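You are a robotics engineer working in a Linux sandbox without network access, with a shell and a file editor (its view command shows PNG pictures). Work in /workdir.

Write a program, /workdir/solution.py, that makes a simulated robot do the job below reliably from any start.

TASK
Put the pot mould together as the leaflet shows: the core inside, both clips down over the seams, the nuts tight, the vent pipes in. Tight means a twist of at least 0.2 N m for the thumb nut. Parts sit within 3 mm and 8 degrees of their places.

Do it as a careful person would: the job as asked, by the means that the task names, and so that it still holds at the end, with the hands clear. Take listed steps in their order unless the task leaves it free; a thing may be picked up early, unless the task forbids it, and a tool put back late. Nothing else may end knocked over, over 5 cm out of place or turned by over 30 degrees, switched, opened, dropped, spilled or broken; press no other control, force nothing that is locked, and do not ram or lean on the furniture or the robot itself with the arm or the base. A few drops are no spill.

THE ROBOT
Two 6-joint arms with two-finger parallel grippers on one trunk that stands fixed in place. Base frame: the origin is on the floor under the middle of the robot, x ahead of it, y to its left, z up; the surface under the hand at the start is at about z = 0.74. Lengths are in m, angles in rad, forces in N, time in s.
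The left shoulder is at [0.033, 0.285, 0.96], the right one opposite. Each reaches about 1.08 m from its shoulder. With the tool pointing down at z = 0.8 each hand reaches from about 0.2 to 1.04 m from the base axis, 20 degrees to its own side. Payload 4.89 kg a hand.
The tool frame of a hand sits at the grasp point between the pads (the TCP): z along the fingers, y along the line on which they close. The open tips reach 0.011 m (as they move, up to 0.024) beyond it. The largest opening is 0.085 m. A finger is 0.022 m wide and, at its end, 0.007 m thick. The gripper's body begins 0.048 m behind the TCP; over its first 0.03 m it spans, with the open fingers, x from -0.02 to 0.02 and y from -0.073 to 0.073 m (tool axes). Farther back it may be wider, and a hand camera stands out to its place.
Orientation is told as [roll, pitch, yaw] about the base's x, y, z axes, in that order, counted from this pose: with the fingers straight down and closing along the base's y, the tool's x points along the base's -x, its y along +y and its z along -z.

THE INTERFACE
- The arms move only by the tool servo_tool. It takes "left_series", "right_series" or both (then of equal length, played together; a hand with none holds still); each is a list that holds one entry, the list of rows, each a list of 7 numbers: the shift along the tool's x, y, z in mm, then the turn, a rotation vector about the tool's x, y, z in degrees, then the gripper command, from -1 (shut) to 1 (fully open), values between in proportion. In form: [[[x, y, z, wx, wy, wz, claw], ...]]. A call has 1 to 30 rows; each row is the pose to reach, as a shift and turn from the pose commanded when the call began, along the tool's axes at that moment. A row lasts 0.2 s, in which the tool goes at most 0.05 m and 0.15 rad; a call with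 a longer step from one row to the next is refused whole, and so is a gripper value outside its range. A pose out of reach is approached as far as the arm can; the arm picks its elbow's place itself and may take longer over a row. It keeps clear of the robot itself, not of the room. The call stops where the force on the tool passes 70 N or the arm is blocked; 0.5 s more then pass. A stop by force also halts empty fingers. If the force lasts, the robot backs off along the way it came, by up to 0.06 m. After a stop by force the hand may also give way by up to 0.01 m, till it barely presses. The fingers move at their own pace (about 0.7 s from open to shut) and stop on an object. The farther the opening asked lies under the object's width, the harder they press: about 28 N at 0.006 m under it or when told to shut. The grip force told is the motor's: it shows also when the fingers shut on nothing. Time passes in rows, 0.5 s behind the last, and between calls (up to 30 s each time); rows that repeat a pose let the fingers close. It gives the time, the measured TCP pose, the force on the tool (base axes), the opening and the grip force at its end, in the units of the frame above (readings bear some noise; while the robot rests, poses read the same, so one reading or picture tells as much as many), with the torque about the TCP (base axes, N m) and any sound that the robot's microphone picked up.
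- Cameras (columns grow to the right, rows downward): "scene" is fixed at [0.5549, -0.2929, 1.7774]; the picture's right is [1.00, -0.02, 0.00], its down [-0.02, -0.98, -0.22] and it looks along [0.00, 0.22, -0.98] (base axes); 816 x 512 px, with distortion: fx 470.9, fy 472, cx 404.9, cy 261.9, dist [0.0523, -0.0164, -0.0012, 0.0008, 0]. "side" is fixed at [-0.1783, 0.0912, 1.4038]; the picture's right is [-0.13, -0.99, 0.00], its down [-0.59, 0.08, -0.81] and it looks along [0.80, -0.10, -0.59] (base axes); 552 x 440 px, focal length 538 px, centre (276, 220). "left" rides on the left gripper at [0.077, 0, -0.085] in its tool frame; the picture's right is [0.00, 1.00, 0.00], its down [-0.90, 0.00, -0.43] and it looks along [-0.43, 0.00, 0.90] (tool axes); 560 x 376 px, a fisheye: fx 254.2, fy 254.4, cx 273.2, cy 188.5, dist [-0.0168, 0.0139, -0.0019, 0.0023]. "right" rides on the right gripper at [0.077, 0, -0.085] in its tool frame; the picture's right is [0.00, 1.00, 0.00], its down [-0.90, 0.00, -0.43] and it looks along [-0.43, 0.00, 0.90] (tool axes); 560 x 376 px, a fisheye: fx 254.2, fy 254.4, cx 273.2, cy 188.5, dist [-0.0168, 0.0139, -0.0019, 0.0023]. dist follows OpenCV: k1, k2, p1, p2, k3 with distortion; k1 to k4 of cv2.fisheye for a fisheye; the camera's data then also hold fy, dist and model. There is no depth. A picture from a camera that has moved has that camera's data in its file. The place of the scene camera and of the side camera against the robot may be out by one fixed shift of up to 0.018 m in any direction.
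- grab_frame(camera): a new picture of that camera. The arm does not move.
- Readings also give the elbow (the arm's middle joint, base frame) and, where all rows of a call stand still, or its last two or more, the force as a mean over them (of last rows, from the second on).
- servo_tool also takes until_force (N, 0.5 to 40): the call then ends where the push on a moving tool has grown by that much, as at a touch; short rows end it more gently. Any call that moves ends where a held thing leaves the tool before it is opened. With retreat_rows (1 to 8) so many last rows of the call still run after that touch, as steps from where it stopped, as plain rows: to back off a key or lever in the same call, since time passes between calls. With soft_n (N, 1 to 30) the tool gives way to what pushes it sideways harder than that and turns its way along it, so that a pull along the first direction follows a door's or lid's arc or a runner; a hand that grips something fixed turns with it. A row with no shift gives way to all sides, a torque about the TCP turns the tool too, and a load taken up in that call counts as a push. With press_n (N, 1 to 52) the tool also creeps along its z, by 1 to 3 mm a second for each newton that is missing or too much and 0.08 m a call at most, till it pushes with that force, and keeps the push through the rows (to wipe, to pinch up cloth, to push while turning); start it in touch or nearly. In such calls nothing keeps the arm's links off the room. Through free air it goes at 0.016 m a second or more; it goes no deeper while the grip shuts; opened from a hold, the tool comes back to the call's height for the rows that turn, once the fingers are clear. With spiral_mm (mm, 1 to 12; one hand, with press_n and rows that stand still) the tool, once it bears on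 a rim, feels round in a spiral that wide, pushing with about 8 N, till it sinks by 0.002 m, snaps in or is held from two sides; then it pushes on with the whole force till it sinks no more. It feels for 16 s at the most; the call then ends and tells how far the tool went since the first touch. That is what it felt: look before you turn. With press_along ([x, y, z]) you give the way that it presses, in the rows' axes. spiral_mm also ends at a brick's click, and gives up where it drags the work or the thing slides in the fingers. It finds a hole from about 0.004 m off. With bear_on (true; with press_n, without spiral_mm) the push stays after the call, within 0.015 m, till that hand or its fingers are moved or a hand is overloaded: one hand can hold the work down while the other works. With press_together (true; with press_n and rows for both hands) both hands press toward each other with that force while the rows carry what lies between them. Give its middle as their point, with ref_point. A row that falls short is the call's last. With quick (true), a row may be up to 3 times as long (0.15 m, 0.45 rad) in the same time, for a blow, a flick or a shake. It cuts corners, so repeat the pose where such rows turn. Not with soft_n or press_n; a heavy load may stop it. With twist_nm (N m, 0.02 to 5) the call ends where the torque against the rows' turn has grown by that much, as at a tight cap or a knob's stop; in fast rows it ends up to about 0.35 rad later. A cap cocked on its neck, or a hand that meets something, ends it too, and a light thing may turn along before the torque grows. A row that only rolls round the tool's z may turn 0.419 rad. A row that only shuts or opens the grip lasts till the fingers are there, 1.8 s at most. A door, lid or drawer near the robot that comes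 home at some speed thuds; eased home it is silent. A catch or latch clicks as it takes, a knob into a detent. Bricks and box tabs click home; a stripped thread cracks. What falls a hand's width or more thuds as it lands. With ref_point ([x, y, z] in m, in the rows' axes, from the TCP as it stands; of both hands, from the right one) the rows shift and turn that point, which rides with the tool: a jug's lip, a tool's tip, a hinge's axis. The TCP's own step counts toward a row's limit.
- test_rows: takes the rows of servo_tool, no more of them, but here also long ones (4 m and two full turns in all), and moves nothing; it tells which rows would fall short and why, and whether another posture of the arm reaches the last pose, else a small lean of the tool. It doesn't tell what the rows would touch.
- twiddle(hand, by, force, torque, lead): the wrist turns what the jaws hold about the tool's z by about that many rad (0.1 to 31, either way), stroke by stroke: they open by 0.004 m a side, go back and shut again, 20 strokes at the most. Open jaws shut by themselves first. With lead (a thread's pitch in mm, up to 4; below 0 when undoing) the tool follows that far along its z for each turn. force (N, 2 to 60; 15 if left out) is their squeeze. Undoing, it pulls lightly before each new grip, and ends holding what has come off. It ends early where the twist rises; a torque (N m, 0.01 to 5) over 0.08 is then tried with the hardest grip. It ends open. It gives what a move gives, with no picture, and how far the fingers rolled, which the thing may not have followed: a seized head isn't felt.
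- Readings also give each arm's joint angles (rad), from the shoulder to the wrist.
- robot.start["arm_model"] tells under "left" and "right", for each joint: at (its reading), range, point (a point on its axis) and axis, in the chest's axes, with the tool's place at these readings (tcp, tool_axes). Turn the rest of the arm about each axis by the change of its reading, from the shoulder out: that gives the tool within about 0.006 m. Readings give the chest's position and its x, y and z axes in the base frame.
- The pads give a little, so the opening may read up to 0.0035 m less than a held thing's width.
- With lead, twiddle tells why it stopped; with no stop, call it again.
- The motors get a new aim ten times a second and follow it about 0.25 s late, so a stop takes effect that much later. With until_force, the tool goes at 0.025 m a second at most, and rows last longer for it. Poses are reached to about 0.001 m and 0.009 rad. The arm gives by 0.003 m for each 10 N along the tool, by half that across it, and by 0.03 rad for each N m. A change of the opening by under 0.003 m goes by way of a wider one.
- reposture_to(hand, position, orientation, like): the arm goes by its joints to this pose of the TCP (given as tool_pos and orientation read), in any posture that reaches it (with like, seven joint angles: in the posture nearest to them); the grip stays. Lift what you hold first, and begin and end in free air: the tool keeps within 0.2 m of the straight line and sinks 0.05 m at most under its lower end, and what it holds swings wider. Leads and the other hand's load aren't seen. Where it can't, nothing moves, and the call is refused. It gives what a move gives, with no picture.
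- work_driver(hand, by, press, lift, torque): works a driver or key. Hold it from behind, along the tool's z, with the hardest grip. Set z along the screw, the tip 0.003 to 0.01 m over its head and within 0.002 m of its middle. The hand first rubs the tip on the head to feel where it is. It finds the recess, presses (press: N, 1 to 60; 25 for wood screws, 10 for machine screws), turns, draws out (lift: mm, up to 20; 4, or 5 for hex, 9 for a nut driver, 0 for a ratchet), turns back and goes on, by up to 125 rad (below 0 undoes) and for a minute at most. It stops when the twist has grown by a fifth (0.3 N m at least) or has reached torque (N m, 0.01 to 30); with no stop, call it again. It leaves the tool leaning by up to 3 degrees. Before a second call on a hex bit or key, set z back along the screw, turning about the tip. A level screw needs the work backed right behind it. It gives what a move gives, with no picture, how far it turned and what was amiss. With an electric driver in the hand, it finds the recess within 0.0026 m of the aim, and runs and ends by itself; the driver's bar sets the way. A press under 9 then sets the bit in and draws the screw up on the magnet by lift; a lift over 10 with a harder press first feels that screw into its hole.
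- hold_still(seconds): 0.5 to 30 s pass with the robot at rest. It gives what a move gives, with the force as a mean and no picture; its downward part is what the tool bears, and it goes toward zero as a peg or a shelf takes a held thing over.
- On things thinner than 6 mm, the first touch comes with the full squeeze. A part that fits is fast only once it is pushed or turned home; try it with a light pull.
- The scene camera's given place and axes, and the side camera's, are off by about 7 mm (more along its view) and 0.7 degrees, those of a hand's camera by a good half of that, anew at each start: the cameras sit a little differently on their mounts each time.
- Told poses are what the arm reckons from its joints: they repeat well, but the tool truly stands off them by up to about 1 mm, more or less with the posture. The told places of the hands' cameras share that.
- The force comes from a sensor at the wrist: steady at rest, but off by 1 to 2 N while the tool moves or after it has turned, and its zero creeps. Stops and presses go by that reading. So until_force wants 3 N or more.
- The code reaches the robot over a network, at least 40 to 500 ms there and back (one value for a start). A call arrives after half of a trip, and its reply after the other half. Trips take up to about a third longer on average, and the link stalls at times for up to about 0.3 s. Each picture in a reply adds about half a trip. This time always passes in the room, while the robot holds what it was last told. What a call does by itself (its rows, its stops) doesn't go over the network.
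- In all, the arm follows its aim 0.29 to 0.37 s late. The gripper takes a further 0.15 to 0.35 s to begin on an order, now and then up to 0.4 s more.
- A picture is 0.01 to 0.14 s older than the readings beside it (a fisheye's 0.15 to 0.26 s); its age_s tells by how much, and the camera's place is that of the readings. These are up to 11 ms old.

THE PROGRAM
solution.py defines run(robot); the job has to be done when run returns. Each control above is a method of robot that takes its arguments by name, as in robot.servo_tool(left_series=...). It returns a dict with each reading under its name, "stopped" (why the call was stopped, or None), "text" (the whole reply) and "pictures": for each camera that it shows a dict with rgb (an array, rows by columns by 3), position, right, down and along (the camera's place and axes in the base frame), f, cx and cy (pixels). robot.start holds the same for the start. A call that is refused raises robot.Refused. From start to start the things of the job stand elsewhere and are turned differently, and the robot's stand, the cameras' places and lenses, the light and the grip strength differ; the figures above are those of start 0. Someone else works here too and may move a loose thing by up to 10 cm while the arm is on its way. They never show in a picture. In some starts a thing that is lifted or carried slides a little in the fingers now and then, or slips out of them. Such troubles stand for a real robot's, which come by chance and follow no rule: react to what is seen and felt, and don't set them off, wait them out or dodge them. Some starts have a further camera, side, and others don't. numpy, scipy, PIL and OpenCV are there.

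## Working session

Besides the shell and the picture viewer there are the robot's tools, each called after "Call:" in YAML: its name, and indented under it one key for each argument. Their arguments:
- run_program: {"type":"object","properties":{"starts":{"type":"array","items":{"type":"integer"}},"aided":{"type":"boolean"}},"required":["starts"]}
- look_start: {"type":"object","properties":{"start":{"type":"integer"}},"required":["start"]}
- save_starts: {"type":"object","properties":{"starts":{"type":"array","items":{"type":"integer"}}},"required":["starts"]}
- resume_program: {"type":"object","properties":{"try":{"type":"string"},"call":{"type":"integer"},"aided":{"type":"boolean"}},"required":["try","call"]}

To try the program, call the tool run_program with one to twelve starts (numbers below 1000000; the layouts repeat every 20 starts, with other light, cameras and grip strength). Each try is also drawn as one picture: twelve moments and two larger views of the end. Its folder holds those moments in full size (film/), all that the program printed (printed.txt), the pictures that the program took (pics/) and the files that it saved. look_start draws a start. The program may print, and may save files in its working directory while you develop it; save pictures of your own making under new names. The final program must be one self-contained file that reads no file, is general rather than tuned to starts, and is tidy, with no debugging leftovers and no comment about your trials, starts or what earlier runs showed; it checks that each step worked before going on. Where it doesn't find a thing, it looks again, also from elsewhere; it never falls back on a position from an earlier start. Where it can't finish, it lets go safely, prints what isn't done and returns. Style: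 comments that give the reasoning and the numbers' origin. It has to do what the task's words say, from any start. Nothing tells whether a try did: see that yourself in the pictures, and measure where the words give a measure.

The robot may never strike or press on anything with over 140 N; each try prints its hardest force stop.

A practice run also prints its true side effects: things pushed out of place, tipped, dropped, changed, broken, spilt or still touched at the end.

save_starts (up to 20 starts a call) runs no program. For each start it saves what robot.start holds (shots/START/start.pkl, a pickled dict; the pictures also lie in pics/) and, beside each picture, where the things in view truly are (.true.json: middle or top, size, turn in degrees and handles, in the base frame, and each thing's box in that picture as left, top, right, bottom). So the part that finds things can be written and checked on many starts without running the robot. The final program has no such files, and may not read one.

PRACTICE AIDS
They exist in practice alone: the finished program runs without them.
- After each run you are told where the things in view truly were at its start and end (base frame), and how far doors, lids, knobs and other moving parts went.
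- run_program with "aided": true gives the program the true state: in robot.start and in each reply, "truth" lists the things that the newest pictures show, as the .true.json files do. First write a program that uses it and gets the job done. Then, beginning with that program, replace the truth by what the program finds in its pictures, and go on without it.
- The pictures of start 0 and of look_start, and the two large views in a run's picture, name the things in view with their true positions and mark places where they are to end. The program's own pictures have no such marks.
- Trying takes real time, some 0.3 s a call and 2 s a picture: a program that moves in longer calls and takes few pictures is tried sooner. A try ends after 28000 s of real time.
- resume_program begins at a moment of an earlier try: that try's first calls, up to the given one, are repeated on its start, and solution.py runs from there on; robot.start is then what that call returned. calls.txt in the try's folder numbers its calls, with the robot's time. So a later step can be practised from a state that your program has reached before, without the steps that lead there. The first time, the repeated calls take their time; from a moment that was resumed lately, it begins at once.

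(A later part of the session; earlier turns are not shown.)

```bash
cd /workdir && cat src/g_job.py
```

```text
# ---------------------------------------------------------------- the job

HIGH = TABLE + 300  # TCP height at which the hand passes over the leaflet, which is 265 mm tall
TIGHT = 0.35  # N m; the task asks for 0.2, and the wrist's reading is off by up to 0.1
PITCH = 1.25  # mm, of an M8 thread: the studs are 8 mm thick


def meet(views, things):
    """Where the rays to one thing in two pictures cross, and by how much they miss each other."""
    eyes = [place_of(view.pose) for view in views]
    rays = [unit(thing.middle() - eye) for thing, eye in zip(things, eyes)]
    lengths = np.linalg.lstsq(np.c_[rays[0], -rays[1]], eyes[1] - eyes[0], rcond=None)[0]
    first, second = (eye + ray * length for eye, ray, length in zip(eyes, rays, lengths))
    return (first + second) / 2, norm(first - second)


class Job:
    def __init__(self, robot):
        self.robot, self.bench = robot, Bench()
        self.arms = [Arm(robot, "left"), Arm(robot, "right")]
        self.arm = None  # the one at work; the other is parked
        self.hold = None  # the part in its fingers
        self.astray = None  # where the part being worked on was last known, once it may lie anyhow
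        self.upset = None  # the kind of part that last gave trouble
        self.tried = []  # poses of the tool from which it has been taken, or was to be

    # ------------------------------------------------------------ getting about

    def rise_and_go(self, *targets):
        self.arm.go(self.arm.level(self.arm.aim, HIGH - 60), *targets)

    def use(self, arm):
        """Parks the arm at work beside the table, and goes on with this one."""
        if self.arm not in (None, arm):
            self.arm.go(self.arm.level(self.arm.aim, HIGH), upright(280, self.arm.side * 600, HIGH, 0))
        self.arm = arm

    def use_for(self, place):
        """Changes arms if this place is far off, or across the trunk."""
        arm = self.arm
        if arm is None or norm(place[:2] - arm.root) > 720 or place[1] * arm.side < 150 - 0.7 * place[0]:
            self.use(min(self.arms, key=lambda other: norm(place[:2] - other.root)))
        self.arm.claw = 1.0

    def look_down(self, place):
        """Two pictures from over the leaflet's height, 80 mm apart, keeping off the wall behind the table."""
        spot, views = self.bench.in_front(place - (50, 0, 0), 200), []
        self.use_for(spot)
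        for aside in np.array([40, -40]) * math.copysign(1, self.arm.aim[1, 3] - spot[1]):
            self.rise_and_go(upright(max(spot[0], 260), spot[1] + aside, HIGH, 0))
            views.append(self.arm.look())
        _, match, count = locate(views[1], self.bench.mould(), (2, 2, 0.02))
        print("   high base", round(match, 2), count)  #dev
        if match < 0.3 and count > 600:
            self.find_base()
        self.bench.note(views[1])
        return views

    def look_round(self, place, height):
        """Four pictures of a place, from all sides. Close to its shoulder the arm can only look from higher up."""
        self.use_for(place)
        arm, views = self.arm, []
        height = max(height, self.bench.top_near(place, 170) + 45)
        for yaw in (2.2, 0.7, -0.7, -2.2):
            poses = [upright(*place[:2], height + more, arm.heading(place) + yaw) @ shift(40) for more in (0, 60, 120)]
            way = [] if views else [arm.level(arm.aim, max(height, HIGH - 60)), arm.level(poses[0], HIGH - 60)]
            arm.go(*way, next((pose for pose in poses if arm.reaches(*way, pose)), poses[0]))
            views.append(arm.look())
            LOG("round", "core", views[-1], self.bench.base)  #dev
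        if norm(place[:2] - self.bench.base[:2, 3]) < 150:
            self.follow_base(views[1])
        return views

    # ------------------------------------------------------------ the base and the cameras

    def overview(self):
        """Looks through the fixed camera with both arms out of its way."""
        self.use(None)
        view = View(self.robot.grab_frame(camera="scene")["pictures"]["scene"])
        if self.bench.base is None:
            self.bench.base = self.base_in(view)
        if self.bench.base is not None:
            self.bench.note(view)

    def base_in(self, view):
        """The base's pose if this picture shows it. Other things' outlines score up to 0.9."""
        fitted, found = self.bench.fitted, []
        for score, guess in base_sightings(view):
            # What is on the base may differ between its two ends.
            for pose in (guess, guess @ turn(z=math.pi))[:2 if fitted else 1]:
                bodies = [(BASE, pose)] + [(kind.shape, pose @ seat) for kind, seat in fitted]
                pose, match, count = locate(view, bodies, (4, 4, 0.04), (4, 3, 2, 1.5, 1.5))
                found.append(((score + match) * (count > 300), pose))
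        score, pose = ranked(found)[-1]
        return pose if score > 0.92 else None

    def find_base(self):
        """Looks for the base from on high: first where it was, then all over the work area."""
        spots = [(x, y) for x in (560, 380) for y in (0, 170, -170)]
        for x, y in spots if self.bench.base is None else [self.bench.base[:2, 3]] + spots:
            self.rise_and_go(upright(x - 30, y, HIGH, 0))
            pose = self.base_in(self.arm.look())
            if pose is not None:
                self.bench.base = pose
                return
        raise Trouble("the mould's base is not to be seen")

    def follow_base(self, view):
        """Measures the base anew in a close picture; it shifts a little as parts go on."""
        pose, match, count = locate(view, self.bench.mould(), (2, 2, 0.02), (6, 4, 3, 2, 1.5, 1.5))
        print("   base", (place_of(pose) - place_of(self.bench.base))[:2], round(match, 2), count)  #dev
        if match < 0.4 or count < 100:
            return False
        self.bench.base = pose
        return True

    def calibrate(self):
        """Finds how the hand's camera sits on its mount, from four views round the base."""
        arm = self.arm
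        for _ in range(3):
            self.find_base()
            base, middle, views, poses = self.bench.base, place_of(self.bench.base), [], []
            for yaw, height, back in ((0.6, 220, -20), (1.9, 130, 10), (-0.6, 120, 0), (-1.9, 160, 10)):
                arm.go(upright(*middle[:2], TABLE + height, arm.heading(middle) + yaw) @ shift(-back))
                views.append(arm.look())
                poses.append(locate(views[-1], [(BASE, base)], (8, 8, 0.05), (14, 12, 10, 7, 5, 3, 2))[0])
            points = BASE.corners[::7]

            def misses(x):
                return np.concatenate([x[:6] / (0.8, 0.8, 0.8, 0.0012, 0.0012, 0.0012)] + [
                    (view.lens(carry(inv(view.told @ nudge(x[:6])) @ flat(base, x[6:]), points))
                     - view.pixels(carry(pose, points))).ravel() for view, pose in zip(views, poses)])

            # The four separate fits give a first guess; then all edges are fitted at once.
            x = least_squares(misses, np.zeros(9), x_scale=(1, 1, 1, 0.01, 0.01, 0.01, 1, 1, 0.01)).x
            mount, base = nudge(x[:6]), flat(base, x[6:])
            x, match, _ = fit(
                lambda x: [(view, view.told @ mount @ nudge(x[:6]), [(BASE, flat(base, x[6:]))]) for view in views],
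                (3, 3, 4, 0.006, 0.006, 0.006, 2, 2, 0.02), (6, 5, 4, 3, 2, 2, 1.5, 1.5))
            print("cal", arm.name, place_of(mount @ nudge(x[:6])), turn_of(mount @ nudge(x[:6])) * 1000, round(match, 2))  #dev
            if match > 0.55:
                arm.mount, self.bench.base = mount @ nudge(x[:6]), flat(base, x[6:])
                return
        raise Trouble(f"the {arm.name} camera's pictures of the base do not agree")

    # ------------------------------------------------------------ finding a part

    def leads(self, kind):
        """Places worth a look: where one was seen, where the fixed camera now sees one, then all over."""
        def known():
            while things := [thing for thing in self.bench.loose if thing.kind is kind]:
                best = max(things, key=lambda thing: thing.score)
                self.bench.loose.remove(best)
                yield best.middle()

        if self.astray is not None:
            yield self.astray
        yield from itertools.islice(known(), 2)
        self.overview()
        yield from itertools.islice(known(), 2)
        for x, y in ((0, 0), (-200, 0), (-150, 280), (-150, -280), (100, 280), (100, -280)):
            yield place_of(self.bench.base) + (x, y, 0)

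    def find(self, kind):
        """A part that is still to be fitted. One that went astray comes first, as it may lie in the way."""
        if self.astray is not None:
            self.bench.forget(kind, self.astray, 25)
            if part := self.fallen(kind, self.astray, TABLE + 200):
                return part
        for lead in self.leads(kind):
            if part := self.standing(kind, self.look_down(lead), lead):
                # From straight above a part that has landed upside down looks as if it stood.
                return self.upset is kind and self.study(kind, part.middle()) or part
            self.bench.forget(kind, lead, 300)
            x, y = self.bench.in_front(lead, 100)
            if part := self.fallen(kind, np.array([max(x, 300), y, TABLE]), HIGH):
                return part
        raise Trouble(f"no loose {kind.name} is to be seen")

    def standing(self, kind, views, near):
        """The nearest standing part. Two pictures must agree on its height, which a drawing on the leaflet fails."""
        parts = []
        for first, second in itertools.product(*(self.bench.spot(view, kind, near, 280) for view in views)):
            point, miss = meet(views, (first, second))
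            if miss < 8 and abs(point[2] - second.middle()[2]) < 22 and first.score + second.score > 1.2:
                parts.append((norm(second.middle() - near), second))
        for _, part in ranked(parts):
            self.bench.forget(kind, part.middle(), 15)
            if self.examine(part, views[1], (5, 3, 2, 1.5)) > 0.45:
                self.bench.homes.append(part.middle()[:2])
                return part
        return None

    def fallen(self, kind, near, height):
        """A part that lies anyhow, other than the known ones, as seen from round a place at this height."""
        bench = self.bench
        votes = Votes(kind, self.look_round(near, height), bench.bodies())
        known = [carry(pose, shape.middle) for shape, pose in bench.bodies() if shape is kind.shape]
        for peak in votes.peaks(near, 260):
            if peak[0] < 180 or bench.behind(peak) > 300 or any(norm(peak - other) < 25 for other in known):
                continue
            # Where the trunk or the leaflet may stand, the hand goes low only for what is sure to be a part.
            if peak[0] < 260 or bench.behind(peak) > 70:
                part = votes.part(peak)
                if not part or not bench.rests(part):
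                    continue
                peak = part.middle()
            if part := self.study(kind, peak):
                return part
        return None

    def study(self, kind, place):
        """The part at this place, from close by. Its twin may lie against it, and is then noted as an obstacle."""
        bench, views = self.bench, self.look_round(place, place[2] + 120)
        part = Votes(kind, views, bench.bodies()).part(place)
        if part and bench.missing(kind) > 1:
            votes = Votes(kind, views, bench.bodies() + [part.body()])
            bench.loose += filter(None, map(votes.part, votes.peaks(part.middle(), 2 * kind.shape.radius + 30)[:1]))
        return part

    def examine(self, part, view, reaches):
        """Fits each guess of how the part stands to the picture, and tells how well the best one matches."""
        kind, fits, screens = part.kind, [], view.screens
        view.screens = screens + [thing.body() for thing in self.bench.loose]
        for guess in part.guesses:
            pose, match, count = locate(view, [(kind.shape, guess)], (3, 3, 1e-4 if kind.is_round else 0.1), reaches)
            fits.append((-match * math.sqrt(count), (match, pose)))
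        matches, part.guesses = zip(*(option for _, option in ranked(fits)))
        part.pose = part.guesses[0]
        share = colour_share([view], kind, part.pose)
        view.screens = screens
        print("   examine", part.middle(), [round(m, 2) for m in matches], round(share, 2))  #dev
        return matches[0] * (share > 0.45)

    # ------------------------------------------------------------ picking up

    def hover(self, part, tool):
        """The pose from which the hand comes along its fingers to the part, 40 mm over all that is near."""
        top = max(self.bench.top_near(place_of(tool), 85), carry(part.pose, part.kind.shape.corners)[:, 2].max())
        return tool @ shift(z=(top + 40 - tool[2, 3]) / tool[2, 2])

    def plan(self, part):
        """The best move for a part. A fallen one may lie where only the other arm can take it."""
        bench, arms = self.bench, sorted(self.arms, key=lambda other: other is not self.arm)
        if not part.studied:
            return bench.fittings(arms, part)[0]
        for arm in arms:
            self.use(arm)
            moves = itertools.chain(bench.fittings([arm], part) if tilt_of(part.pose) < 0.35 else (),
                                    bench.rescues(arm, part) if bench.seat_of(part) is None else ())
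            for move in itertools.islice(moves, 90):
                tool = move.start @ move.grip
                end = (move.rest if move.seat is None else bench.base @ move.seat) @ move.grip
                hover, lift = self.hover(part, tool), shift(z=60)
                way = arm.level(hover, HIGH - 60), hover, tool, lift @ tool, lift @ end, end, end @ shift(z=-60)
                if sum(close(tool, other, 6, 0.2) for other in self.tried) < 2 and arm.reaches(*way):
                    print("   move", arm.name, "seat" if move.seat is not None else (place_of(move.rest), round(math.degrees(tilt_of(move.rest)))), place_of(move.grip), move.width, "leans", round(math.degrees(tilt_of(tool @ DOWN))), round(math.degrees(tilt_of(end @ DOWN))))  #dev
                    return move
        self.tried = []
        bench.loose.append(part)
        raise Trouble(f"the {part.kind.name} lies where the fingers cannot take it")

    def approach(self, part):
        """Brings the open hand over the part, makes sure that it is there, and returns the move to make."""
        for _ in range(3):
            move = self.plan(part)
            arm, hover = move.arm, self.hover(part, move.start @ move.grip)
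            if arm is self.arm and close(hover, arm.aim, 15, 0.4) and not part.studied:
                break
            self.use(arm)
            arm.claw = claw_for(move.width + OPEN)
            if norm((hover - arm.aim)[:2, 3]) > 15 or part.studied:
                self.rise_and_go(arm.level(hover, HIGH - 60), hover)
            else:
                arm.go(hover)
            if part.studied:
                break
            if self.examine(part, arm.look(), (8, 5, 3, 2, 1.5, 1.5)) < 0.62:
                raise Trouble(f"the {part.kind.name} does not stand as it seemed to")
        return move

    def pick(self, part, move):
        """Takes hold of the part and measures how it sits in the fingers."""
        arm, kind = self.arm, part.kind
        part.pose = move.start
        tool = move.start @ move.grip @ shift(y=-arm.off_centre)
        arm.go(self.hover(part, tool))
        self.tried.append(tool)
        if arm.touch(tool, 6):
            if not close(arm.aim, tool, 2.5, 0.05):
                raise Trouble(f"the fingers met something on their way to the {kind.name}")
            arm.go(shift(z=1) @ arm.aim)
        arm.grip(0)
        if abs(arm.width() - move.width) > 3.5:
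            raise Trouble(f"the fingers did not close on the {kind.name}")
        view = arm.look()
        part.pose, match, _ = locate(view, [part.body()], (1, 1, 0.02), (4, 3, 2, 1.5))
        self.hold = Hold(view, part, arm.width())
        if not part.studied:
            arm.off_centre = carry(self.hold.pose, place_of(move.grip))[1]
        print("   held", place_of(self.hold.pose), round(match, 2), "w", round(arm.width(), 1))  #dev
        LOG("shut", kind.name, view, self.hold.pose)  #dev

    def holding(self):
        return self.hold is not None and abs(self.arm.width() - self.hold.width) < 4

    def travel(self, target):
        load = carry(self.hold.pose, self.hold.part.kind.shape.outside[::3])
        self.arm.go(*self.bench.route(self.arm, target, load), step=20, halts=False)

    def let_go(self):
        """Opens the fingers and draws them back; the part is then to be looked for where they were."""
        arm, hold = self.arm, self.hold
        if hold:
            self.hold, self.astray = None, carry(arm.aim @ hold.pose, hold.part.kind.shape.middle)
        arm.grip((hold.width if hold else arm.width()) + OPEN)
        arm.go(arm.aim @ shift(z=-60), step=20)

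    def set_down(self, rest):
        """Lowers the part to this pose by feel."""
        arm, tool = self.arm, rest @ inv(self.hold.pose)
        self.travel(tool)
        met = arm.touch(shift(z=-12) @ tool, 4)
        if met and self.hold.part.kind.shape is PIPE and tilt_of(rest) < 0.3 and arm.aim[2, 3] > tool[2, 3] + 3:
            arm.press(8, spiral_mm=4)  # it has missed its hole in the rack

    # ------------------------------------------------------------ fitting

    def goal(self, seat):
        """The tool's pose with the part in its seat. Pipes go by the plate, which has play on the studs."""
        if self.hold.part.kind.shape is PIPE:
            plate = next(pose for kind, pose in self.bench.fitted if kind.shape is PLATE)
            seat = shift(*plate[:2, 3]) @ turn(z=wrap(2 * yaw_of(plate)) / 2) @ seat
        return self.bench.base @ seat @ inv(self.hold.pose)

    def sight(self, wary):
        """Measures the held part and the mould in one picture. False if the mould is not where it was."""
        kind, view = self.hold.part.kind, self.arm.look()
        if not self.holding():
            raise Trouble(f"the {kind.name} slipped out of the fingers")
        # A black pipe shows too little against dark things to be doubted for that.
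        if not self.hold.follow(view) and wary and kind.shape is not PIPE:
            raise Trouble(f"the {kind.name} has shifted in the fingers")
        LOG("hover", kind.name, view, self.hold.pose)  #dev
        view.screens.append((kind.shape, view.tool @ self.hold.pose))
        return self.follow_base(view)

    def insert(self, seat, wary):
        """Brings the part over its seat and lowers it till it stands there."""
        arm, kind = self.arm, self.hold.part.kind
        rest = THREAD if kind.shape is NUT else 0
        depth = kind.entry - seat[2, 3]
        self.travel(self.goal(seat))
        for _ in range(4):
            if not self.sight(wary):
                self.find_base()
                arm.go(at_height(self.goal(seat), HIGH - 60))
                self.travel(self.goal(seat))
                continue
            above = max(arm.aim[2, 3], self.goal(seat)[2, 3] + depth + 12)
            if arm.aim[2, 3] > self.goal(seat)[2, 3] + depth + 34:
                # A second look from nearer halves the error.
                arm.go(at_height(self.goal(seat), arm.aim[2, 3]))
                if arm.touch(shift(z=depth + 10) @ self.goal(seat), 6):
                    arm.go(at_height(arm.aim, above))
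                    continue
                self.sight(wary)
            goal = shift(z=rest) @ self.goal(seat)
            arm.go(at_height(goal, max(arm.aim[2, 3], goal[2, 3] + depth - rest + 5)))
            arm.touch(shift(z=-3) @ goal, 6)
            print("   down", place_of(arm.pose()) - place_of(goal))  #dev
            # A half meets two things in turn, its stud and the core or the other half.
            for _ in range(3):
                if arm.pose()[2, 3] - goal[2, 3] > 2.5 and norm((arm.pose() - goal)[:2, 3]) < 4:
                    arm.press(10, spiral_mm=3.5)
                    print("   spiral", place_of(arm.pose()) - place_of(goal), arm.reply["stopped"][-90:-45] if arm.reply["stopped"] else None)  #dev
            if arm.pose()[2, 3] - goal[2, 3] < 2.5 and norm((arm.pose() - goal)[:2, 3]) < 4.5:
                if not rest:
                    arm.press(10)
                    print("   press", place_of(arm.pose()) - place_of(goal))  #dev
                if arm.pose()[2, 3] - goal[2, 3] > -4:
                    return
            arm.go(at_height(arm.aim, above), step=10)
        raise Trouble(f"the {kind.name} does not go into its place")

    def tighten(self, again):
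        """Runs the nut down its stud till the twist at the wrist has risen to TIGHT."""
        arm = self.arm
        if SKIP_NUTS: return  #dev
        if again:  # half a turn back frees a thread that has started askew
            arm.reply = self.robot.twiddle(hand=arm.name, by=-math.pi, force=15, lead=-PITCH)
        for _ in range(6):
            arm.reply = self.robot.twiddle(hand=arm.name, by=31, force=15, torque=TIGHT, lead=PITCH)
            arm.aim = arm.pose()
            print("   twiddle", place_of(arm.aim), arm.reply["stopped"], [l for l in arm.reply["text"].split("\n") if "roll" in l or "strokes" in l])  #dev
            if "rose to the torque" in arm.reply["text"]:
                return
        raise Trouble("the nut does not get tight")

    def confirm(self, kind, seat):
        """Checks in a picture that the part has stayed in its seat."""
        bench, view = self.bench, self.arm.look()
        view.screens.append((kind.shape, bench.base @ seat))
        self.follow_base(view)
        view.screens[-1:] = bench.mould()
        if SKIP_NUTS and kind.shape is NUT: seat = shift(z=THREAD) @ seat  #dev
        x, match, _ = fit(lambda x: [(view, view.pose, [(kind.shape, bench.base @ seat @ nudge((*x[:3], 0, 0, x[3])))])],
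                          (1, 1, 0.5, 1e-4 if kind.is_round else 0.03), (5, 3, 2, 1.5, 1.5))
        pose = seat @ nudge((*x[:2], 0, 0, 0, x[3]))
        share = colour_share([view], kind, bench.base @ pose)
        print("   after", x, round(match, 2), round(share, 2))  #dev
        LOG("after", kind.name, view, bench.base @ pose)  #dev
        if match < 0.5 or share < 0.4 or norm(x[:3]) > 3:
            raise Trouble(f"the {kind.name} does not seem to be in its place")
        bench.fitted.append((kind, pose))

    def attempt(self, kind, wary):
        """Finds a part and moves it: into its seat (True), or to where it can be taken better."""
        part = self.find(kind)
        self.astray = part.middle()
        seat = self.bench.seat_of(part)
        if seat is not None and kind.shape is not NUT:
            self.bench.fitted.append((kind, seat))
            return True
        move = self.approach(part)
        self.pick(part, move)
        # A fallen part may be caught under something; none weighs over 2 N.
        if part.studied and seat is None and self.arm.touch(shift(z=15) @ self.arm.aim, 8):
            self.let_go()
            raise Trouble(f"the {kind.name} is stuck")
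        if move.seat is None:
            self.set_down(move.rest)
            self.let_go()
            return False
        if seat is None:
            self.insert(move.seat, wary)
        if kind.shape is NUT:
            self.tighten(again=seat is not None)
        self.let_go()
        self.confirm(kind, move.seat if seat is None else seat)
        return True

    def recover(self):
        """Sets a part that is still held down where it came from, opens and backs off."""
        with contextlib.suppress(Trouble):
            if self.holding():
                self.set_down(self.hold.part.pose)
        with contextlib.suppress(Trouble):
            if self.hold or self.arm and self.arm.aim[2, 3] < HIGH - 70:
                self.let_go()

    def fit_part(self, kind, astray=None):
        self.astray, self.tried = astray, []
        for count in range(12):
            print("==", kind.name, "t", round(max(a.reply["time"] for a in self.arms)))  #dev
            try:
                if self.attempt(kind, wary=count % 3 < 2):
                    return
            except Trouble as trouble:
                print(f"Trying again: {trouble}.")
                self.recover()
            self.upset = kind
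        raise Trouble(f"a {kind.name} could not be fitted")

    def check_pipes(self):
        """The pipes only stand in their holes, so they are looked at once more, and put back if need be."""
        bench = self.bench
        views = self.look_round(place_of(bench.base), TABLE + 200)
        for kind, pose in bench.fitted[-2:]:
            others = [body for body in bench.mould() if body[0] is not PIPE]
            print("   audit", round(colour_share(views, kind, bench.base @ pose, others), 2))  #dev
            if colour_share(views, kind, bench.base @ pose, others) < 0.6:
                bench.fitted = [entry for entry in bench.fitted if entry[1] is not pose]
                self.fit_part(kind, place_of(bench.base @ pose))

    def do(self):
        for arm in self.arms:
            self.use(arm)
        self.overview()
        unseen = self.bench.base is None
        for arm in self.arms[::-1]:
            self.use(arm)
            self.calibrate()
        if unseen:
            self.overview()
        for kind in STEPS:
            for _ in range(kind.count):
                self.fit_part(kind)
        self.check_pipes()


def run(robot):
    job = Job(robot)
    try:
        job.do()
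    except (Trouble, robot.Refused) as trouble:
        missing = ", ".join(kind.name for kind in filter(job.bench.missing, STEPS))
        print(f"Stopped: {trouble}. Not done: {missing or 'the last check'}.")
    try:
        if job.hold:
            job.recover()
        job.use(None)
    except (Trouble, robot.Refused) as trouble:
        print(f"The arm could not be parked: {trouble}.")
```

Call:
run_program:
  starts: [90,77,78,79,81,82]
  aided: true

```text
start 90: the program ran to its end; ended at 1319 s after 618 calls; force stops 3, the hardest at 87 N; side effects: none; picture: runs/016_start90/film.png
truly, at the start (base frame, m): mould base middle [0.562, 0.018, 0.781], turned -88.0 degrees; mould core middle [0.381, 0.108, 0.759], turned 78.0 degrees; mould half middle [0.389, 0.254, 0.765], turned -9.0 degrees; seam clip middle [0.403, -0.007, 0.76], turned 102.0 degrees; mould half middle [0.55, 0.32, 0.765], turned 150.0 degrees; seam clip middle [0.351, 0.041, 0.76], turned -89.0 degrees; pouring plate middle [0.597, -0.246, 0.755], turned -69.0 degrees; vent pipe middle [0.46, -0.148, 0.778], turned 102.0 degrees; vent pipe middle [0.472, -0.203, 0.778], turned 102.0 degrees; thumb nut middle [0.358, -0.138, 0.747], turned 12.0 degrees; thumb nut middle [0.463, -0.271, 0.747], turned 172.0 degrees; leaflet middle [0.79, 0.066, 0.873], turned -91.0 degrees; pipe rack middle [0.466, -0.176, 0.75], turned -78.0 degrees; teal mailer left inner wall middle [0.457, -0.401, 0.741], turned to 0.0 degrees (shut 90.0, open 0.0); teal mailer left wall top middle [0.457, -0.435, 0.741], turned to 0.0 degrees (shut 90.0, open 0.0); teal mailer left back ear middle [0.544, -0.48, 0.741], turned to 0.0 degrees (shut 90.0, open 0.0)
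truly, at the end (base frame, m): mould base middle [0.481, 0.09, 0.781], turned -65.0 degrees; mould core middle [0.482, 0.091, 0.777], turned 88.0 degrees; mould half middle [0.482, -0.065, 0.773], turned -46.0 degrees; seam clip middle [0.377, 0.099, 0.76], turned 21.0 degrees; mould half middle [0.389, -0.002, 0.77], turned 135.0 degrees; seam clip middle [0.18, -0.108, 0.057], turned 148.0 degrees; pouring plate middle [0.597, -0.246, 0.755], turned -69.0 degrees; vent pipe middle [0.46, -0.148, 0.778], turned 102.0 degrees; vent pipe middle [0.472, -0.203, 0.778], turned 102.0 degrees; thumb nut middle [0.358, -0.139, 0.747], turned 13.0 degrees; thumb nut middle [0.463, -0.271, 0.747], turned 172.0 degrees; teal mailer front wall middle [0.369, -0.6, 0.741], turned to 0.0 degrees (shut 90.0, open 0.0); teal mailer right front ear middle [0.37, -0.72, 0.741], turned to -0.0 degrees (shut 90.0, open 0.0); teal mailer left front ear middle [0.37, -0.48, 0.741], turned to -0.0 degrees (shut 90.0, open 0.0); teal mailer middle [0.457, -0.6, 0.741], turned -90.0 degrees; teal mailer right outer wall middle [0.457, -0.73, 0.741], turned to -0.0 degrees (shut 90.0, open 0.0)
truly, parts that move: teal mailer left inner wall turns from 90 (shut) to 0 (open) degrees: 0 at the start, 0 to 0 on the way, 0 at the end; teal mailer left wall top turns from 90 (shut) to 0 (open) degrees: 0 at the start, 0 to 0 on the way, 0 at the end; teal mailer left back ear turns from 90 (shut) to 0 (open) degrees: 0 at the start, 0 to 0 on the way, 0 at the end; teal mailer left lid wing turns from 90 (shut) to 0 (open) degrees: 0 at the start, 0 to 0 on the way, 0 at the end; teal mailer front wall turns from 90 (shut) to 0 (open) degrees: 0 at the start, 0 to 0 on the way, 0 at the end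; teal mailer left front ear turns from 90 (shut) to 0 (open) degrees: -0 at the start, -0 to -0 on the way, -0 at the end; teal mailer right front ear turns from 90 (shut) to 0 (open) degrees: -0 at the start, -0 to -0 on the way, -0 at the end; teal mailer left outer wall turns from 90 (shut) to 0 (open) degrees: 0 at the start, 0 to 0 on the way, 0 at the end
ething on their way to the clip.
Trying again: the fingers met something on their way to the clip.
Trying again: the fingers met something on their way to the clip.
Trying again: the fingers met something on their way to the clip.
Trying again: the fingers met something on their way to the clip.
Trying again: the fingers met something on their way to the clip.
Trying again: the fingers met something on their way to the clip.
Stopped: a clip could not be fitted. Not done: clip, plate, nut, pipe.

start 77: the program ran to its end; ended at 2638 s after 1038 calls; force stops 0; side effects: none; picture: runs/016_start77/film.png
truly, at the start (base frame, m): mould base middle [0.622, 0.073, 0.781], turned -60.0 degrees; mould core middle [0.649, -0.222, 0.759], turned -161.0 degrees; mould half middle [0.321, 0.154, 0.765], turned 130.0 degrees; seam clip middle [0.49, 0.031, 0.76], turned 162.0 degrees; mould half middle [0.453, 0.238, 0.765], turned 75.0 degrees; seam clip middle [0.529, 0.33, 0.76], turned 115.0 degrees; pouring plate middle [0.865, -0.148, 0.755], turned 41.0 degrees; vent pipe middle [0.808, 0.009, 0.778], turned 103.0 degrees; vent pipe middle [0.82, -0.046, 0.778], turned 103.0 degrees; thumb nut middle [0.634, -0.116, 0.747], turned -13.0 degrees; thumb nut middle [0.504, -0.041, 0.747], turned 127.0 degrees; leaflet middle [0.788, 0.286, 0.873], turned -47.0 degrees; pipe rack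 middle [0.814, -0.018, 0.75], turned -77.0 degrees
truly, at the end (base frame, m): mould base middle [0.622, 0.073, 0.781], turned -60.0 degrees; mould core middle [0.622, 0.073, 0.777], turned -161.0 degrees; mould half middle [0.558, 0.177, 0.765], turned -85.0 degrees; seam clip middle [0.67, 0.099, 0.774], turned -60.0 degrees; mould half middle [0.52, 0.242, 0.765], turned 94.0 degrees; seam clip middle [0.571, 0.044, 0.774], turned 120.0 degrees; pouring plate middle [0.622, 0.073, 0.811], turned 119.0 degrees; vent pipe middle [0.808, 0.009, 0.778], turned 103.0 degrees; vent pipe middle [0.82, -0.046, 0.778], turned 103.0 degrees; thumb nut middle [0.633, -0.116, 0.747], turned -13.0 degrees; thumb nut middle [0.504, -0.041, 0.747], turned 127.0 degrees
truly, parts that move: teal mailer left inner wall turns from 90 (shut) to 0 (open) degrees: 0 at the start, 0 to 0 on the way, 0 at the end; teal mailer left wall top turns from 90 (shut) to 0 (open) degrees: 0 at the start, 0 to 0 on the way, 0 at the end; teal mailer left front ear turns from 90 (shut) to 0 (open) degrees: -0 at the start, -0 to -0 on the way, -0 at the end; teal mailer left outer wall turns from 90 (shut) to 0 (open) degrees: 0 at the start, 0 to 0 on the way, 0 at the end; teal mailer left back ear turns from 90 (shut) to 0 (open) degrees: 0 at the start, 0 to 0 on the way, 0 at the end
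 its place.
Trying again: the plate does not go into its place.
Trying again: the plate does not go into its place.
Trying again: the plate does not go into its place.
Trying again: the plate does not go into its place.
Trying again: the plate does not go into its place.
Trying again: the plate does not go into its place.
Trying again: the plate does not seem to be in its place.
Trying again: the plate does not go into its place.
Stopped: a plate could not be fitted. Not done: plate, nut, pipe.

start 78: the program ran to its end; ended at 1445 s after 730 calls; force stops 0; side effects: none; picture: runs/016_start78/film.png
truly, at the start (base frame, m): mould base middle [0.523, -0.011, 0.781], turned -81.0 degrees; mould core middle [0.404, -0.197, 0.759], turned -168.0 degrees; mould half middle [0.384, 0.188, 0.765], turned -179.0 degrees; seam clip middle [0.472, -0.149, 0.76], turned -111.0 degrees; mould half middle [0.544, 0.159, 0.765], turned -102.0 degrees; seam clip middle [0.345, -0.086, 0.76], turned -160.0 degrees; pouring plate middle [0.652, -0.368, 0.755], turned 82.0 degrees; vent pipe middle [0.567, -0.166, 0.778], turned 90.0 degrees; vent pipe middle [0.566, -0.222, 0.778], turned 90.0 degrees; thumb nut middle [0.342, -0.353, 0.747], turned 118.0 degrees; thumb nut middle [0.419, -0.279, 0.747], turned -140.0 degrees; leaflet middle [0.802, -0.031, 0.873], turned -79.0 degrees; pipe rack middle [0.567, -0.194, 0.75], turned -90.0 degrees; teal mailer left inner wall middle [0.457, -0.501, 0.741], turned to 0.0 degrees (shut 90.0, open 0.0); teal mailer left wall top middle [0.457, -0.535, 0.741], turned to 0.0 degrees (shut 90.0, open 0.0); teal mailer left back ear middle [0.544, -0.58, 0.741], turned to 0.0 degrees (shut 90.0, open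 0.0)
truly, at the end (base frame, m): mould base middle [0.523, -0.011, 0.781], turned -81.0 degrees; mould core middle [0.522, -0.011, 0.777], turned 171.0 degrees; mould half middle [0.528, -0.047, 0.779], turned -81.0 degrees; seam clip middle [0.578, -0.002, 0.774], turned -81.0 degrees; mould half middle [0.517, 0.024, 0.779], turned 99.0 degrees; seam clip middle [0.467, -0.02, 0.774], turned 98.0 degrees; pouring plate middle [0.522, -0.011, 0.819], turned -81.0 degrees; vent pipe middle [0.493, -0.015, 0.83], turned 13.0 degrees; vent pipe middle [0.552, -0.006, 0.83], turned 78.0 degrees; thumb nut middle [0.532, -0.071, 0.827], turned -82.0 degrees; thumb nut middle [0.513, 0.048, 0.827], turned 97.0 degrees; teal mailer left front ear middle [0.37, -0.58, 0.741], turned to -0.0 degrees (shut 90.0, open 0.0); teal mailer front wall middle [0.369, -0.7, 0.741], turned to 0.0 degrees (shut 90.0, open 0.0); teal mailer left outer wall middle [0.457, -0.57, 0.741], turned to 0.0 degrees (shut 90.0, open 0.0); teal mailer left wall top middle [0.457, -0.535, 0.741], turned to 0.0 degrees (shut 90.0, open 0.0); teal mailer middle [0.457, -0.7, 0.741], turned -90.0 degrees
truly, parts that move: teal mailer left inner wall turns from 90 (shut) to 0 (open) degrees: 0 at the start, 0 to 0 on the way, 0 at the end; teal mailer left wall top turns from 90 (shut) to 0 (open) degrees: 0 at the start, 0 to 0 on the way, 0 at the end; teal mailer left back ear turns from 90 (shut) to 0 (open) degrees: 0 at the start, 0 to 0 on the way, 0 at the end; teal mailer left outer wall turns from 90 (shut) to 0 (open) degrees: 0 at the start, 0 to 0 on the way, 0 at the end; teal mailer left front ear turns from 90 (shut) to 0 (open) degrees: -0 at the start, -0 to -0 on the way,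 -0 at the end; teal mailer front wall turns from 90 (shut) to 0 (open) degrees: 0 at the start, 0 to 0 on the way, 0 at the end; teal mailer left lid wing turns from 90 (shut) to 0 (open) degrees: 0 at the start, 0 to 0 on the way, 0 at the end
Trying again: the fingers did not close on the pipe.

start 79: the program ran to its end; ended at 1014 s after 475 calls; force stops 0; side effects: none; picture: runs/016_start79/film.png
truly, at the start (base frame, m): mould base middle [0.455, 0.01, 0.781], turned -5.0 degrees; mould core middle [0.387, 0.212, 0.759], turned -103.0 degrees; mould half middle [0.41, 0.32, 0.765], turned -96.0 degrees; seam clip middle [0.506, 0.119, 0.76], turned -125.0 degrees; mould half middle [0.549, 0.323, 0.765], turned 5.0 degrees; seam clip middle [0.469, 0.226, 0.76], turned 133.0 degrees; pouring plate middle [0.591, -0.24, 0.755], turned -83.0 degrees; vent pipe middle [0.449, -0.123, 0.778], turned 111.0 degrees; vent pipe middle [0.469, -0.175, 0.778], turned 111.0 degrees; thumb nut middle [0.577, 0.147, 0.747], turned 117.0 degrees; thumb nut middle [0.367, -0.194, 0.747], turned -138.0 degrees; leaflet middle [0.78, 0.157, 0.873], turned -83.0 degrees; teal mailer left lid wing middle [0.632, -0.49, 0.741], turned to 0.0 degrees (shut 90.0, open 0.0); pipe rack middle [0.459, -0.149, 0.75], turned -69.0 degrees; teal mailer left back ear middle [0.544, -0.48, 0.741], turned to 0.0 degrees (shut 90.0, open 0.0); teal mailer left inner wall middle [0.457, -0.401, 0.741], turned to 0.0 degrees (shut 90.0, open 0.0)
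truly, at the end (base frame, m): mould base middle [0.455, 0.01, 0.781], turned -5.0 degrees; mould core middle [0.455, 0.01, 0.777], turned -108.0 degrees; mould half middle [0.418, 0.012, 0.779], turned 176.0 degrees; seam clip middle [0.449, -0.047, 0.774], turned -5.0 degrees; mould half middle [0.49, 0.007, 0.779], turned -5.0 degrees; seam clip middle [0.459, 0.067, 0.774], turned -4.0 degrees; pouring plate middle [0.455, 0.009, 0.819], turned -5.0 degrees; vent pipe middle [0.452, -0.022, 0.83], turned 100.0 degrees; vent pipe middle [0.457, 0.039, 0.83], turned 100.0 degrees; thumb nut middle [0.514, 0.005, 0.827], turned 112.0 degrees; thumb nut middle [0.395, 0.014, 0.827], turned 160.0 degrees; teal mailer front wall middle [0.369, -0.6, 0.741], turned to 0.0 degrees (shut 90.0, open 0.0); teal mailer left front ear middle [0.37, -0.48, 0.741], turned to -0.0 degrees (shut 90.0, open 0.0); teal mailer right front ear middle [0.37, -0.72, 0.741], turned to -0.0 degrees (shut 90.0, open 0.0); teal mailer middle [0.457, -0.6, 0.741], turned -90.0 degrees; teal mailer left outer wall middle [0.457, -0.47, 0.741], turned to 0.0 degrees (shut 90.0, open 0.0)
truly, parts that move: teal mailer left lid wing turns from 90 (shut) to 0 (open) degrees: 0 at the start, 0 to 0 on the way, 0 at the end; teal mailer left back ear turns from 90 (shut) to 0 (open) degrees: 0 at the start, 0 to 0 on the way, 0 at the end; teal mailer left inner wall turns from 90 (shut) to 0 (open) degrees: 0 at the start, 0 to 0 on the way, 0 at the end; teal mailer left wall top turns from 90 (shut) to 0 (open) degrees: 0 at the start, 0 to 0 on the way, 0 at the end; teal mailer front wall turns from 90 (shut) to 0 (open) degrees: 0 at the start, 0 to 0 on the way, 0 at the end; teal mailer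 left front ear turns from 90 (shut) to 0 (open) degrees: -0 at the start, -0 to -0 on the way, -0 at the end; teal mailer right front ear turns from 90 (shut) to 0 (open) degrees: -0 at the start, -0 to -0 on the way, -0 at the end; teal mailer left outer wall turns from 90 (shut) to 0 (open) degrees: 0 at the start, 0 to 0 on the way, 0 at the end
Trying again: the fingers met something on their way to the clip.

start 81: the program ran to its end; ended at 1232 s after 575 calls; force stops 0; side effects: none; picture: runs/016_start81/film.png
truly, at the start (base frame, m): mould base middle [0.514, -0.017, 0.781], turned -90.0 degrees; mould core middle [0.429, 0.129, 0.759], turned 29.0 degrees; mould half middle [0.429, 0.268, 0.765], turned -21.0 degrees; seam clip middle [0.377, -0.019, 0.76], turned -97.0 degrees; mould half middle [0.644, 0.301, 0.765], turned -105.0 degrees; seam clip middle [0.53, 0.11, 0.76], turned 11.0 degrees; pouring plate middle [0.594, -0.227, 0.755], turned -104.0 degrees; vent pipe middle [0.44, -0.208, 0.778], turned 69.0 degrees; vent pipe middle [0.42, -0.26, 0.778], turned 69.0 degrees; thumb nut middle [0.333, -0.186, 0.747], turned -87.0 degrees; thumb nut middle [0.394, -0.131, 0.747], turned -109.0 degrees; pipe rack middle [0.43, -0.234, 0.75], turned -111.0 degrees; teal mailer left inner wall middle [0.457, -0.451, 0.741], turned to 0.0 degrees (shut 90.0, open 0.0); leaflet middle [0.813, -0.061, 0.873], turned -83.0 degrees; teal mailer left wall top middle [0.457, -0.485, 0.741], turned to 0.0 degrees (shut 90.0, open 0.0); teal mailer left back ear middle [0.544, -0.53, 0.741], turned to 0.0 degrees (shut 90.0, open 0.0)
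truly, at the end (base frame, m): mould base middle [0.514, -0.017, 0.781], turned -90.0 degrees; mould core middle [0.514, -0.017, 0.777], turned -2.0 degrees; mould half middle [0.514, -0.053, 0.779], turned -91.0 degrees; seam clip middle [0.457, -0.016, 0.774], turned 89.0 degrees; mould half middle [0.514, 0.019, 0.779], turned 90.0 degrees; seam clip middle [0.57, -0.017, 0.774], turned -90.0 degrees; pouring plate middle [0.513, -0.017, 0.819], turned -90.0 degrees; vent pipe middle [0.543, -0.017, 0.83], turned 75.0 degrees; vent pipe middle [0.483, -0.017, 0.83], turned -2.0 degrees; thumb nut middle [0.514, -0.077, 0.827], turned 2.0 degrees; thumb nut middle [0.514, 0.043, 0.827], turned 172.0 degrees; teal mailer front wall middle [0.369, -0.65, 0.741], turned to 0.0 degrees (shut 90.0, open 0.0); teal mailer left front ear middle [0.37, -0.53, 0.741], turned to -0.0 degrees (shut 90.0, open 0.0); teal mailer middle [0.457, -0.65, 0.741], turned -90.0 degrees; teal mailer right front ear middle [0.37, -0.77, 0.741], turned to -0.0 degrees (shut 90.0, open 0.0); teal mailer left outer wall middle [0.457, -0.52, 0.741], turned to 0.0 degrees (shut 90.0, open 0.0)
truly, parts that move: teal mailer left inner wall turns from 90 (shut) to 0 (open) degrees: 0 at the start, 0 to 0 on the way, 0 at the end; teal mailer left wall top turns from 90 (shut) to 0 (open) degrees: 0 at the start, 0 to 0 on the way, 0 at the end; teal mailer left back ear turns from 90 (shut) to 0 (open) degrees: 0 at the start, 0 to 0 on the way, 0 at the end; teal mailer front wall turns from 90 (shut) to 0 (open) degrees: 0 at the start, 0 to 0 on the way, 0 at the end; teal mailer left front ear turns from 90 (shut) to 0 (open) degrees: -0 at the start, -0 to -0 on the way, -0 at the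 end; teal mailer right front ear turns from 90 (shut) to 0 (open) degrees: -0 at the start, -0 to -0 on the way, -0 at the end; teal mailer left outer wall turns from 90 (shut) to 0 (open) degrees: 0 at the start, 0 to 0 on the way, 0 at the end
Trying again: the half does not go into its place.

start 82: the program ran to its end; ended at 938 s after 456 calls; force stops 0; side effects: none; picture: runs/016_start82/film.png
truly, at the start (base frame, m): mould base middle [0.459, -0.028, 0.781], turned -91.0 degrees; mould core middle [0.528, 0.184, 0.759], turned 0.0 degrees; mould half middle [0.326, 0.279, 0.765], turned 11.0 degrees; seam clip middle [0.605, 0.031, 0.76], turned -168.0 degrees; mould half middle [0.506, 0.279, 0.765], turned -108.0 degrees; seam clip middle [0.325, 0.073, 0.76], turned 9.0 degrees; pouring plate middle [0.59, -0.282, 0.755], turned 76.0 degrees; vent pipe middle [0.473, -0.177, 0.778], turned 86.0 degrees; vent pipe middle [0.469, -0.233, 0.778], turned 86.0 degrees; thumb nut middle [0.372, 0.112, 0.747], turned -48.0 degrees; thumb nut middle [0.29, -0.179, 0.747], turned -114.0 degrees; leaflet middle [0.739, 0.038, 0.873], turned -92.0 degrees; pipe rack middle [0.471, -0.205, 0.75], turned -94.0 degrees; teal mailer left lid wing middle [0.582, -0.54, 0.741], turned to 0.0 degrees (shut 90.0, open 0.0); teal mailer left inner wall middle [0.407, -0.451, 0.741], turned to 0.0 degrees (shut 90.0, open 0.0); teal mailer left back ear middle [0.494, -0.53, 0.741], turned to 0.0 degrees (shut 90.0, open 0.0)
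truly, at the end (base frame, m): mould base middle [0.458, -0.028, 0.781], turned -91.0 degrees; mould core middle [0.458, -0.028, 0.777], turned 41.0 degrees; mould half middle [0.458, -0.064, 0.779], turned -91.0 degrees; seam clip middle [0.514, -0.028, 0.774], turned -90.0 degrees; mould half middle [0.458, 0.009, 0.779], turned 90.0 degrees; seam clip middle [0.401, -0.027, 0.774], turned 89.0 degrees; pouring plate middle [0.457, -0.027, 0.819], turned 89.0 degrees; vent pipe middle [0.428, -0.026, 0.83], turned 89.0 degrees; vent pipe middle [0.487, -0.028, 0.83], turned 89.0 degrees; thumb nut middle [0.459, 0.032, 0.827], turned -166.0 degrees; thumb nut middle [0.457, -0.088, 0.827], turned -25.0 degrees; teal mailer front wall middle [0.32, -0.65, 0.741], turned to 0.0 degrees (shut 90.0, open 0.0); teal mailer left front ear middle [0.321, -0.53, 0.741], turned to -0.0 degrees (shut 90.0, open 0.0); teal mailer middle [0.407, -0.65, 0.741], turned -90.0 degrees; teal mailer left outer wall middle [0.407, -0.52, 0.741], turned to 0.0 degrees (shut 90.0, open 0.0); teal mailer left wall top middle [0.407, -0.485, 0.741], turned to 0.0 degrees (shut 90.0, open 0.0)
truly, parts that move: teal mailer left lid wing turns from 90 (shut) to 0 (open) degrees: 0 at the start, 0 to 0 on the way, 0 at the end; teal mailer left inner wall turns from 90 (shut) to 0 (open) degrees: 0 at the start, 0 to 0 on the way, 0 at the end; teal mailer left back ear turns from 90 (shut) to 0 (open) degrees: 0 at the start, 0 to 0 on the way, 0 at the end; teal mailer left wall top turns from 90 (shut) to 0 (open) degrees: 0 at the start, 0 to 0 on the way, 0 at the end; teal mailer front wall turns from 90 (shut) to 0 (open) degrees: 0 at the start, 0 to 0 on the way, 0 at the end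; teal mailer left front ear turns from 90 (shut) to 0 (open) degrees: -0 at the start, -0 to -0 on the way, -0 at the end; teal mailer left outer wall turns from 90 (shut) to 0 (open) degrees: 0 at the start, 0 to 0 on the way, 0 at the end
Trying again: the fingers met something on their way to the half.
```

```bash
cd /workdir && cat sm.py; ls runs/016_start90; cat runs/016_start90/dev.txt | cut -c1-200 | head -150
```

```text
import sys,re
# compact view of dev.txt
keep=sys.argv[2].split(',') if len(sys.argv)>2 else None
out=[]
for l in open(sys.argv[1]+'/dev.txt'):
    l=re.sub(r'\s+',' ',l.strip()).replace('[ ','[').replace(' ]',']').replace(', ',',').replace('it sank and bears again,or is held from two sides','sank')
    w=l.split(' ')[0]
    if w in('pair','plan') and not keep: continue
    if keep and w not in keep and w not in('==','Trying','Stopped:'): continue
    if w=='examine' and not keep: m=re.findall(r'\(([^)]*)\)',l); l='ex '+' '.join(','.join(x.split(',')[:3]) for x in m[:2])+' c'+l.split(' ')[-1]
    out.append(('\n' if w in('==','Trying') else '| ')+l)
print(' '.join(out))
calls.txt
dev.txt
film
film.png
log.pkl
pics
printed.txt
solution.py
cal right [-2.5  3.3  3.4] [-5.7  0.7 -0.4] 0.76
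cal left [-1.2  0.4 -0.2] [5.2 2.4 5.2] 0.79
== core t 69
   high base 0.76 658
   examine [380.9 108.4 759. ] [0.85] 0.98
   plan [3.7, 3.7, 6.7, 6.7]
   examine [381.1 108.8 759. ] [0.82] 1.0
   plan [3.7, 3.7, 6.7, 6.7]
   held [ 0.2  0.9 30.3] 0.73 w 52.0
   in hand [0.1 0.  0.1] 0.2 0.8
   base [-0.2  0.2] 0.83 441
   in hand [0.1 0.  0.1] 0.2 0.82
   base [ 0.4 -0.1] 0.8 406
   down [ 0.  -0.2  0.1]
   press [ 0.  -0.2  0.1]
   base [-0.2  0.3] 0.83 504
   after [0.  0.5 0.6 0. ] 0.85 1.0
== half t 120
   high base 0.71 943
   examine [550.1 320.9 765. ] [0.91, 0.36, 0.29, 0.11] 0.99
   plan [5.7, 7.0, 14.7, 16.0]
   examine [550.8 320.4 765. ] [0.99, 0.2, 0.17, 0.03] 0.99
   plan [5.7, 6.9, 14.7, 16.0]
   held [-58.6   0.3  38.3] 0.94 w 20.0
   INJECT 0.67 [137.8   2.1  37.7]
Trying again: injected drop.
== half t 152
   peak [540.2 187.6 772.2] 1.06
   peak [622.9 205.9 772.2] 0.21
   peak [485.1 123.2 772.2] 0.15
   peak [521.8 270.2 763. ] 0.14
   lies [(6.07, 0.93, 180), (6.07, 0.93, 180), (5.94, 0.93, 0)] [537.4 194.5 764.7]
   lies [(5.97, 0.89, 180), (5.97, 0.88, 0), (1.67, 0.27, 8)] [537.4 194.3 765.2]
   plan [3.9, 4.6]
   move left seat [58.  0. 38.] 20 leans 0 0
   held [-59.2   1.1  38.2] 0.85 w 20.0
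   in hand [0.1 0.  0.3] 0.2 0.92
   base [-0.3 -0.3] 0.75 435
   down [ 0.5  0.1 69.1]
   spiral [ 0.2 -0.4 58. ] ank and bears again, or is held from two side
   spiral [ 0.7 -2.  -0.1] ank and bears again, or is held from two side
   press [ 0.8 -2.1 -0.1]
   base [ 0.  -0.3] 0.82 515
   after [-0.2  0.4  0.5 -0. ] 0.82 1.0
== half t 253
   high base 0.82 627
   examine [388.1 255.1 765. ] [0.93, 0.29, 0.27] 0.91
   lies [(5.64, 0.84, 180), (5.62, 0.84, 0), (5.61, 0.83, 0)] [388.5 255.2 765.1]
   plan [6.4]
   move left seat [58.  0. 38.] 20 leans 0 0
   held [57.8  1.2 38.2] 0.75 w 20.0
   in hand [-0.  -0.   0.2] -0.1 0.76
   base [0.5 0.1] 0.77 870
   down [ 0.6  0.3 58.1]
   spiral [ 1.2 -0.6 -0.1] ank and bears again, or is held from two side
   press [ 1.4 -0.7 -0.2]
   base [-0.1  0. ] 0.81 893
   after [ 0.2  0.4 -0.3 -0. ] 0.93 0.69
== clip t 339
   high base 0.82 1600
   examine [403.   -6.8 760. ] [0.83, 0.56, 0.43, 0.38] 0.91
   plan [13.4, 16.4, 16.9, 19.9]
   examine [403.7  -6.8 760. ] [0.8, 0.32, 0.25, 0.28] 0.97
   plan [13.5, 16.5, 16.9, 19.9]
   held [-0.7  1.1 32.4] 0.65 w 21.6
   INJECT 0.94 [-2.1 67.9 88.1]
Trying again: injected drop.
== clip t 373
   base [ 0.1 -0.5] 0.78 1563
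   peak [494.8  15.3 778. ] 0.66
   peak [714.8  83.3 774. ] 0.22
   base [0.2 0.4] 0.81 1495
   lies [(4.33, 0.79, 0), (3.75, 0.68, 179)] [492.9  15.4 774.4]
   plan [11.9, 15.4]
   move left seat [ 0.  0. 32.] 21.5 leans 0 0
   held [-0.5  1.  32.1] 0.72 w 21.6
   in hand [0.1 0.  0.1] 0.2 0.93
   base [ 0.3 -0. ] 0.79 805
   down [0.6 0.  0.4]
   press [ 0.8 -0.1  0.4]
   base [-0.2  0.3] 0.81 885
   after [-0.3 -0.6 -0.2  0. ] 0.87 0.94
== clip t 459
   high base 0.81 1671
   examine [350.2  42.1 760. ] [0.81, 0.65, 0.54, 0.45] 0.92
   lies [(4.77, 0.83, 0), (1.8, 0.35, 173)] [350.6  42.  760. ]
   plan [16.0, 19.7]
   move left seat [ 0.  0. 32.] 21.5 leans 0 0
   held [-1.1  0.9 31.7] 0.67 w 21.6
   INJECT 0.47 [ 58.6 124.6  24. ]
Trying again: injected drop.
== clip t 520
   base [-0.4 -1.1] 0.82 1385
   peak [436.9  74.4 762. ] 0.88
   base [0.1 0.2] 0.8 1223
   lies [(4.54, 0.77, 0), (1.58, 0.32, 169)] [438.7  75.6 760.3]
   plan [14.7, 18.4]
   move left seat [ 0.  0. 32.] 21.5 leans 0 0
   held [-0.7  1.1 32.2] 0.7 w 21.6
   in hand [-0.2  0.   0.1] -0.8 0.58
   base [-0.3  1. ] 0.73 1697
   down [0.6 0.4 2.6]
   spiral [ 1.9 -1.   2.7] ank and bears again, or is held from two side
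   spiral [-0.9  1.8  2.6] ank and bears again, or is held from two side
   spiral [3.8 0.4 2.8] ank and bears again, or is held from two side
   in hand [-0.6 -0.   0.4] -2.5 0.14
Trying again: the clip has shifted in the fingers.
== clip t 644
   base [-0.4  0.7] 0.08 1449
   peak [450.4  59.9 806. ] 0.37
   peak [426.4  87.9 758. ] 0.17
   peak [294.4 239.9 750. ] 0.16
   peak [706.4  79.9 778. ] 0.13
   base [-1.   1.3] 0.08 1447
   lies [(2.6, 0.62, 162), (1.08, 0.3, 20)] [445.5  63.9 812.5]
   plan [15.1]
   move left seat [ 0.  0. 32.] 21.5 leans 18 0
   held [ 0.4  1.1 31.7] 0.22 w 21.6
Trying again: the left hand did not arrive: stopped in row 4 (left hand): the force on the tool passed its limit at 70 N (the readings are from after the stop); the commanded pose is now the measured 
== clip t 718
   base [-2.9  2.2] 0.09 1485
   peak [448.5  60.4 802. ] 0.31
   peak [424.5  88.4 754. ] 0.31
   base [-1.8  2.5] 0.1 1487
   lies [(2.33, 0.56, 163), (1.33, 0.35, 17)] [444.1  64.3 804.2]
   plan [15.1]
   move left seat [ 0.  0. 32.] 21.5 leans 17 0
   held [-2.5  0.2 31.5] 0.3 w 22.0
   in hand [ 1.6 -0.  12.6] 7.1 0.27
Trying again: the clip has shifted in the fingers.
== clip t 797
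   base [-0.5  2.3] 0.07 1663
   peak [397.2  71.9 762. ] 0.78
   peak [365.2  83.9 754. ] 0.35
   peak [713.2  79.9 778. ] 0.23
   peak [337.2 195.9 818. ] 0.1
   lies [(3.46, 0.66, 90), (3.13, 0.61, 90)] [386.3  72.5 750.9]
   move left (array([380.9, 108.4, 740. ]), 0) [17.6  0.  25.5] 14.8 leans 30 60
Trying again: the fingers met something on their way to the clip.
== clip t 861
   peak [386.3  72.5 754. ] 1.1
   peak [418.3  60.5 754. ] 0.13
   peak [354.3  84.5 754. ] 0.13
   lies [(3.83, 0.7, 90), (2.83, 0.56, 90)] [386.5  72.4 750.9]
   move left (array([380.9, 108.4, 740. ]), 0) [-16.7   0.   37.8] 14.8 leans 37 52
Trying again: the fingers met something on their way to the clip.
== clip t 923
   peak [386.5  72.4 758. ] 1.0
   peak [354.5  84.4 754. ] 0.13
   lies [(3.76, 0.68, 90), (3.38, 0.62, 90)] [387.4  74.5 750.8]
```

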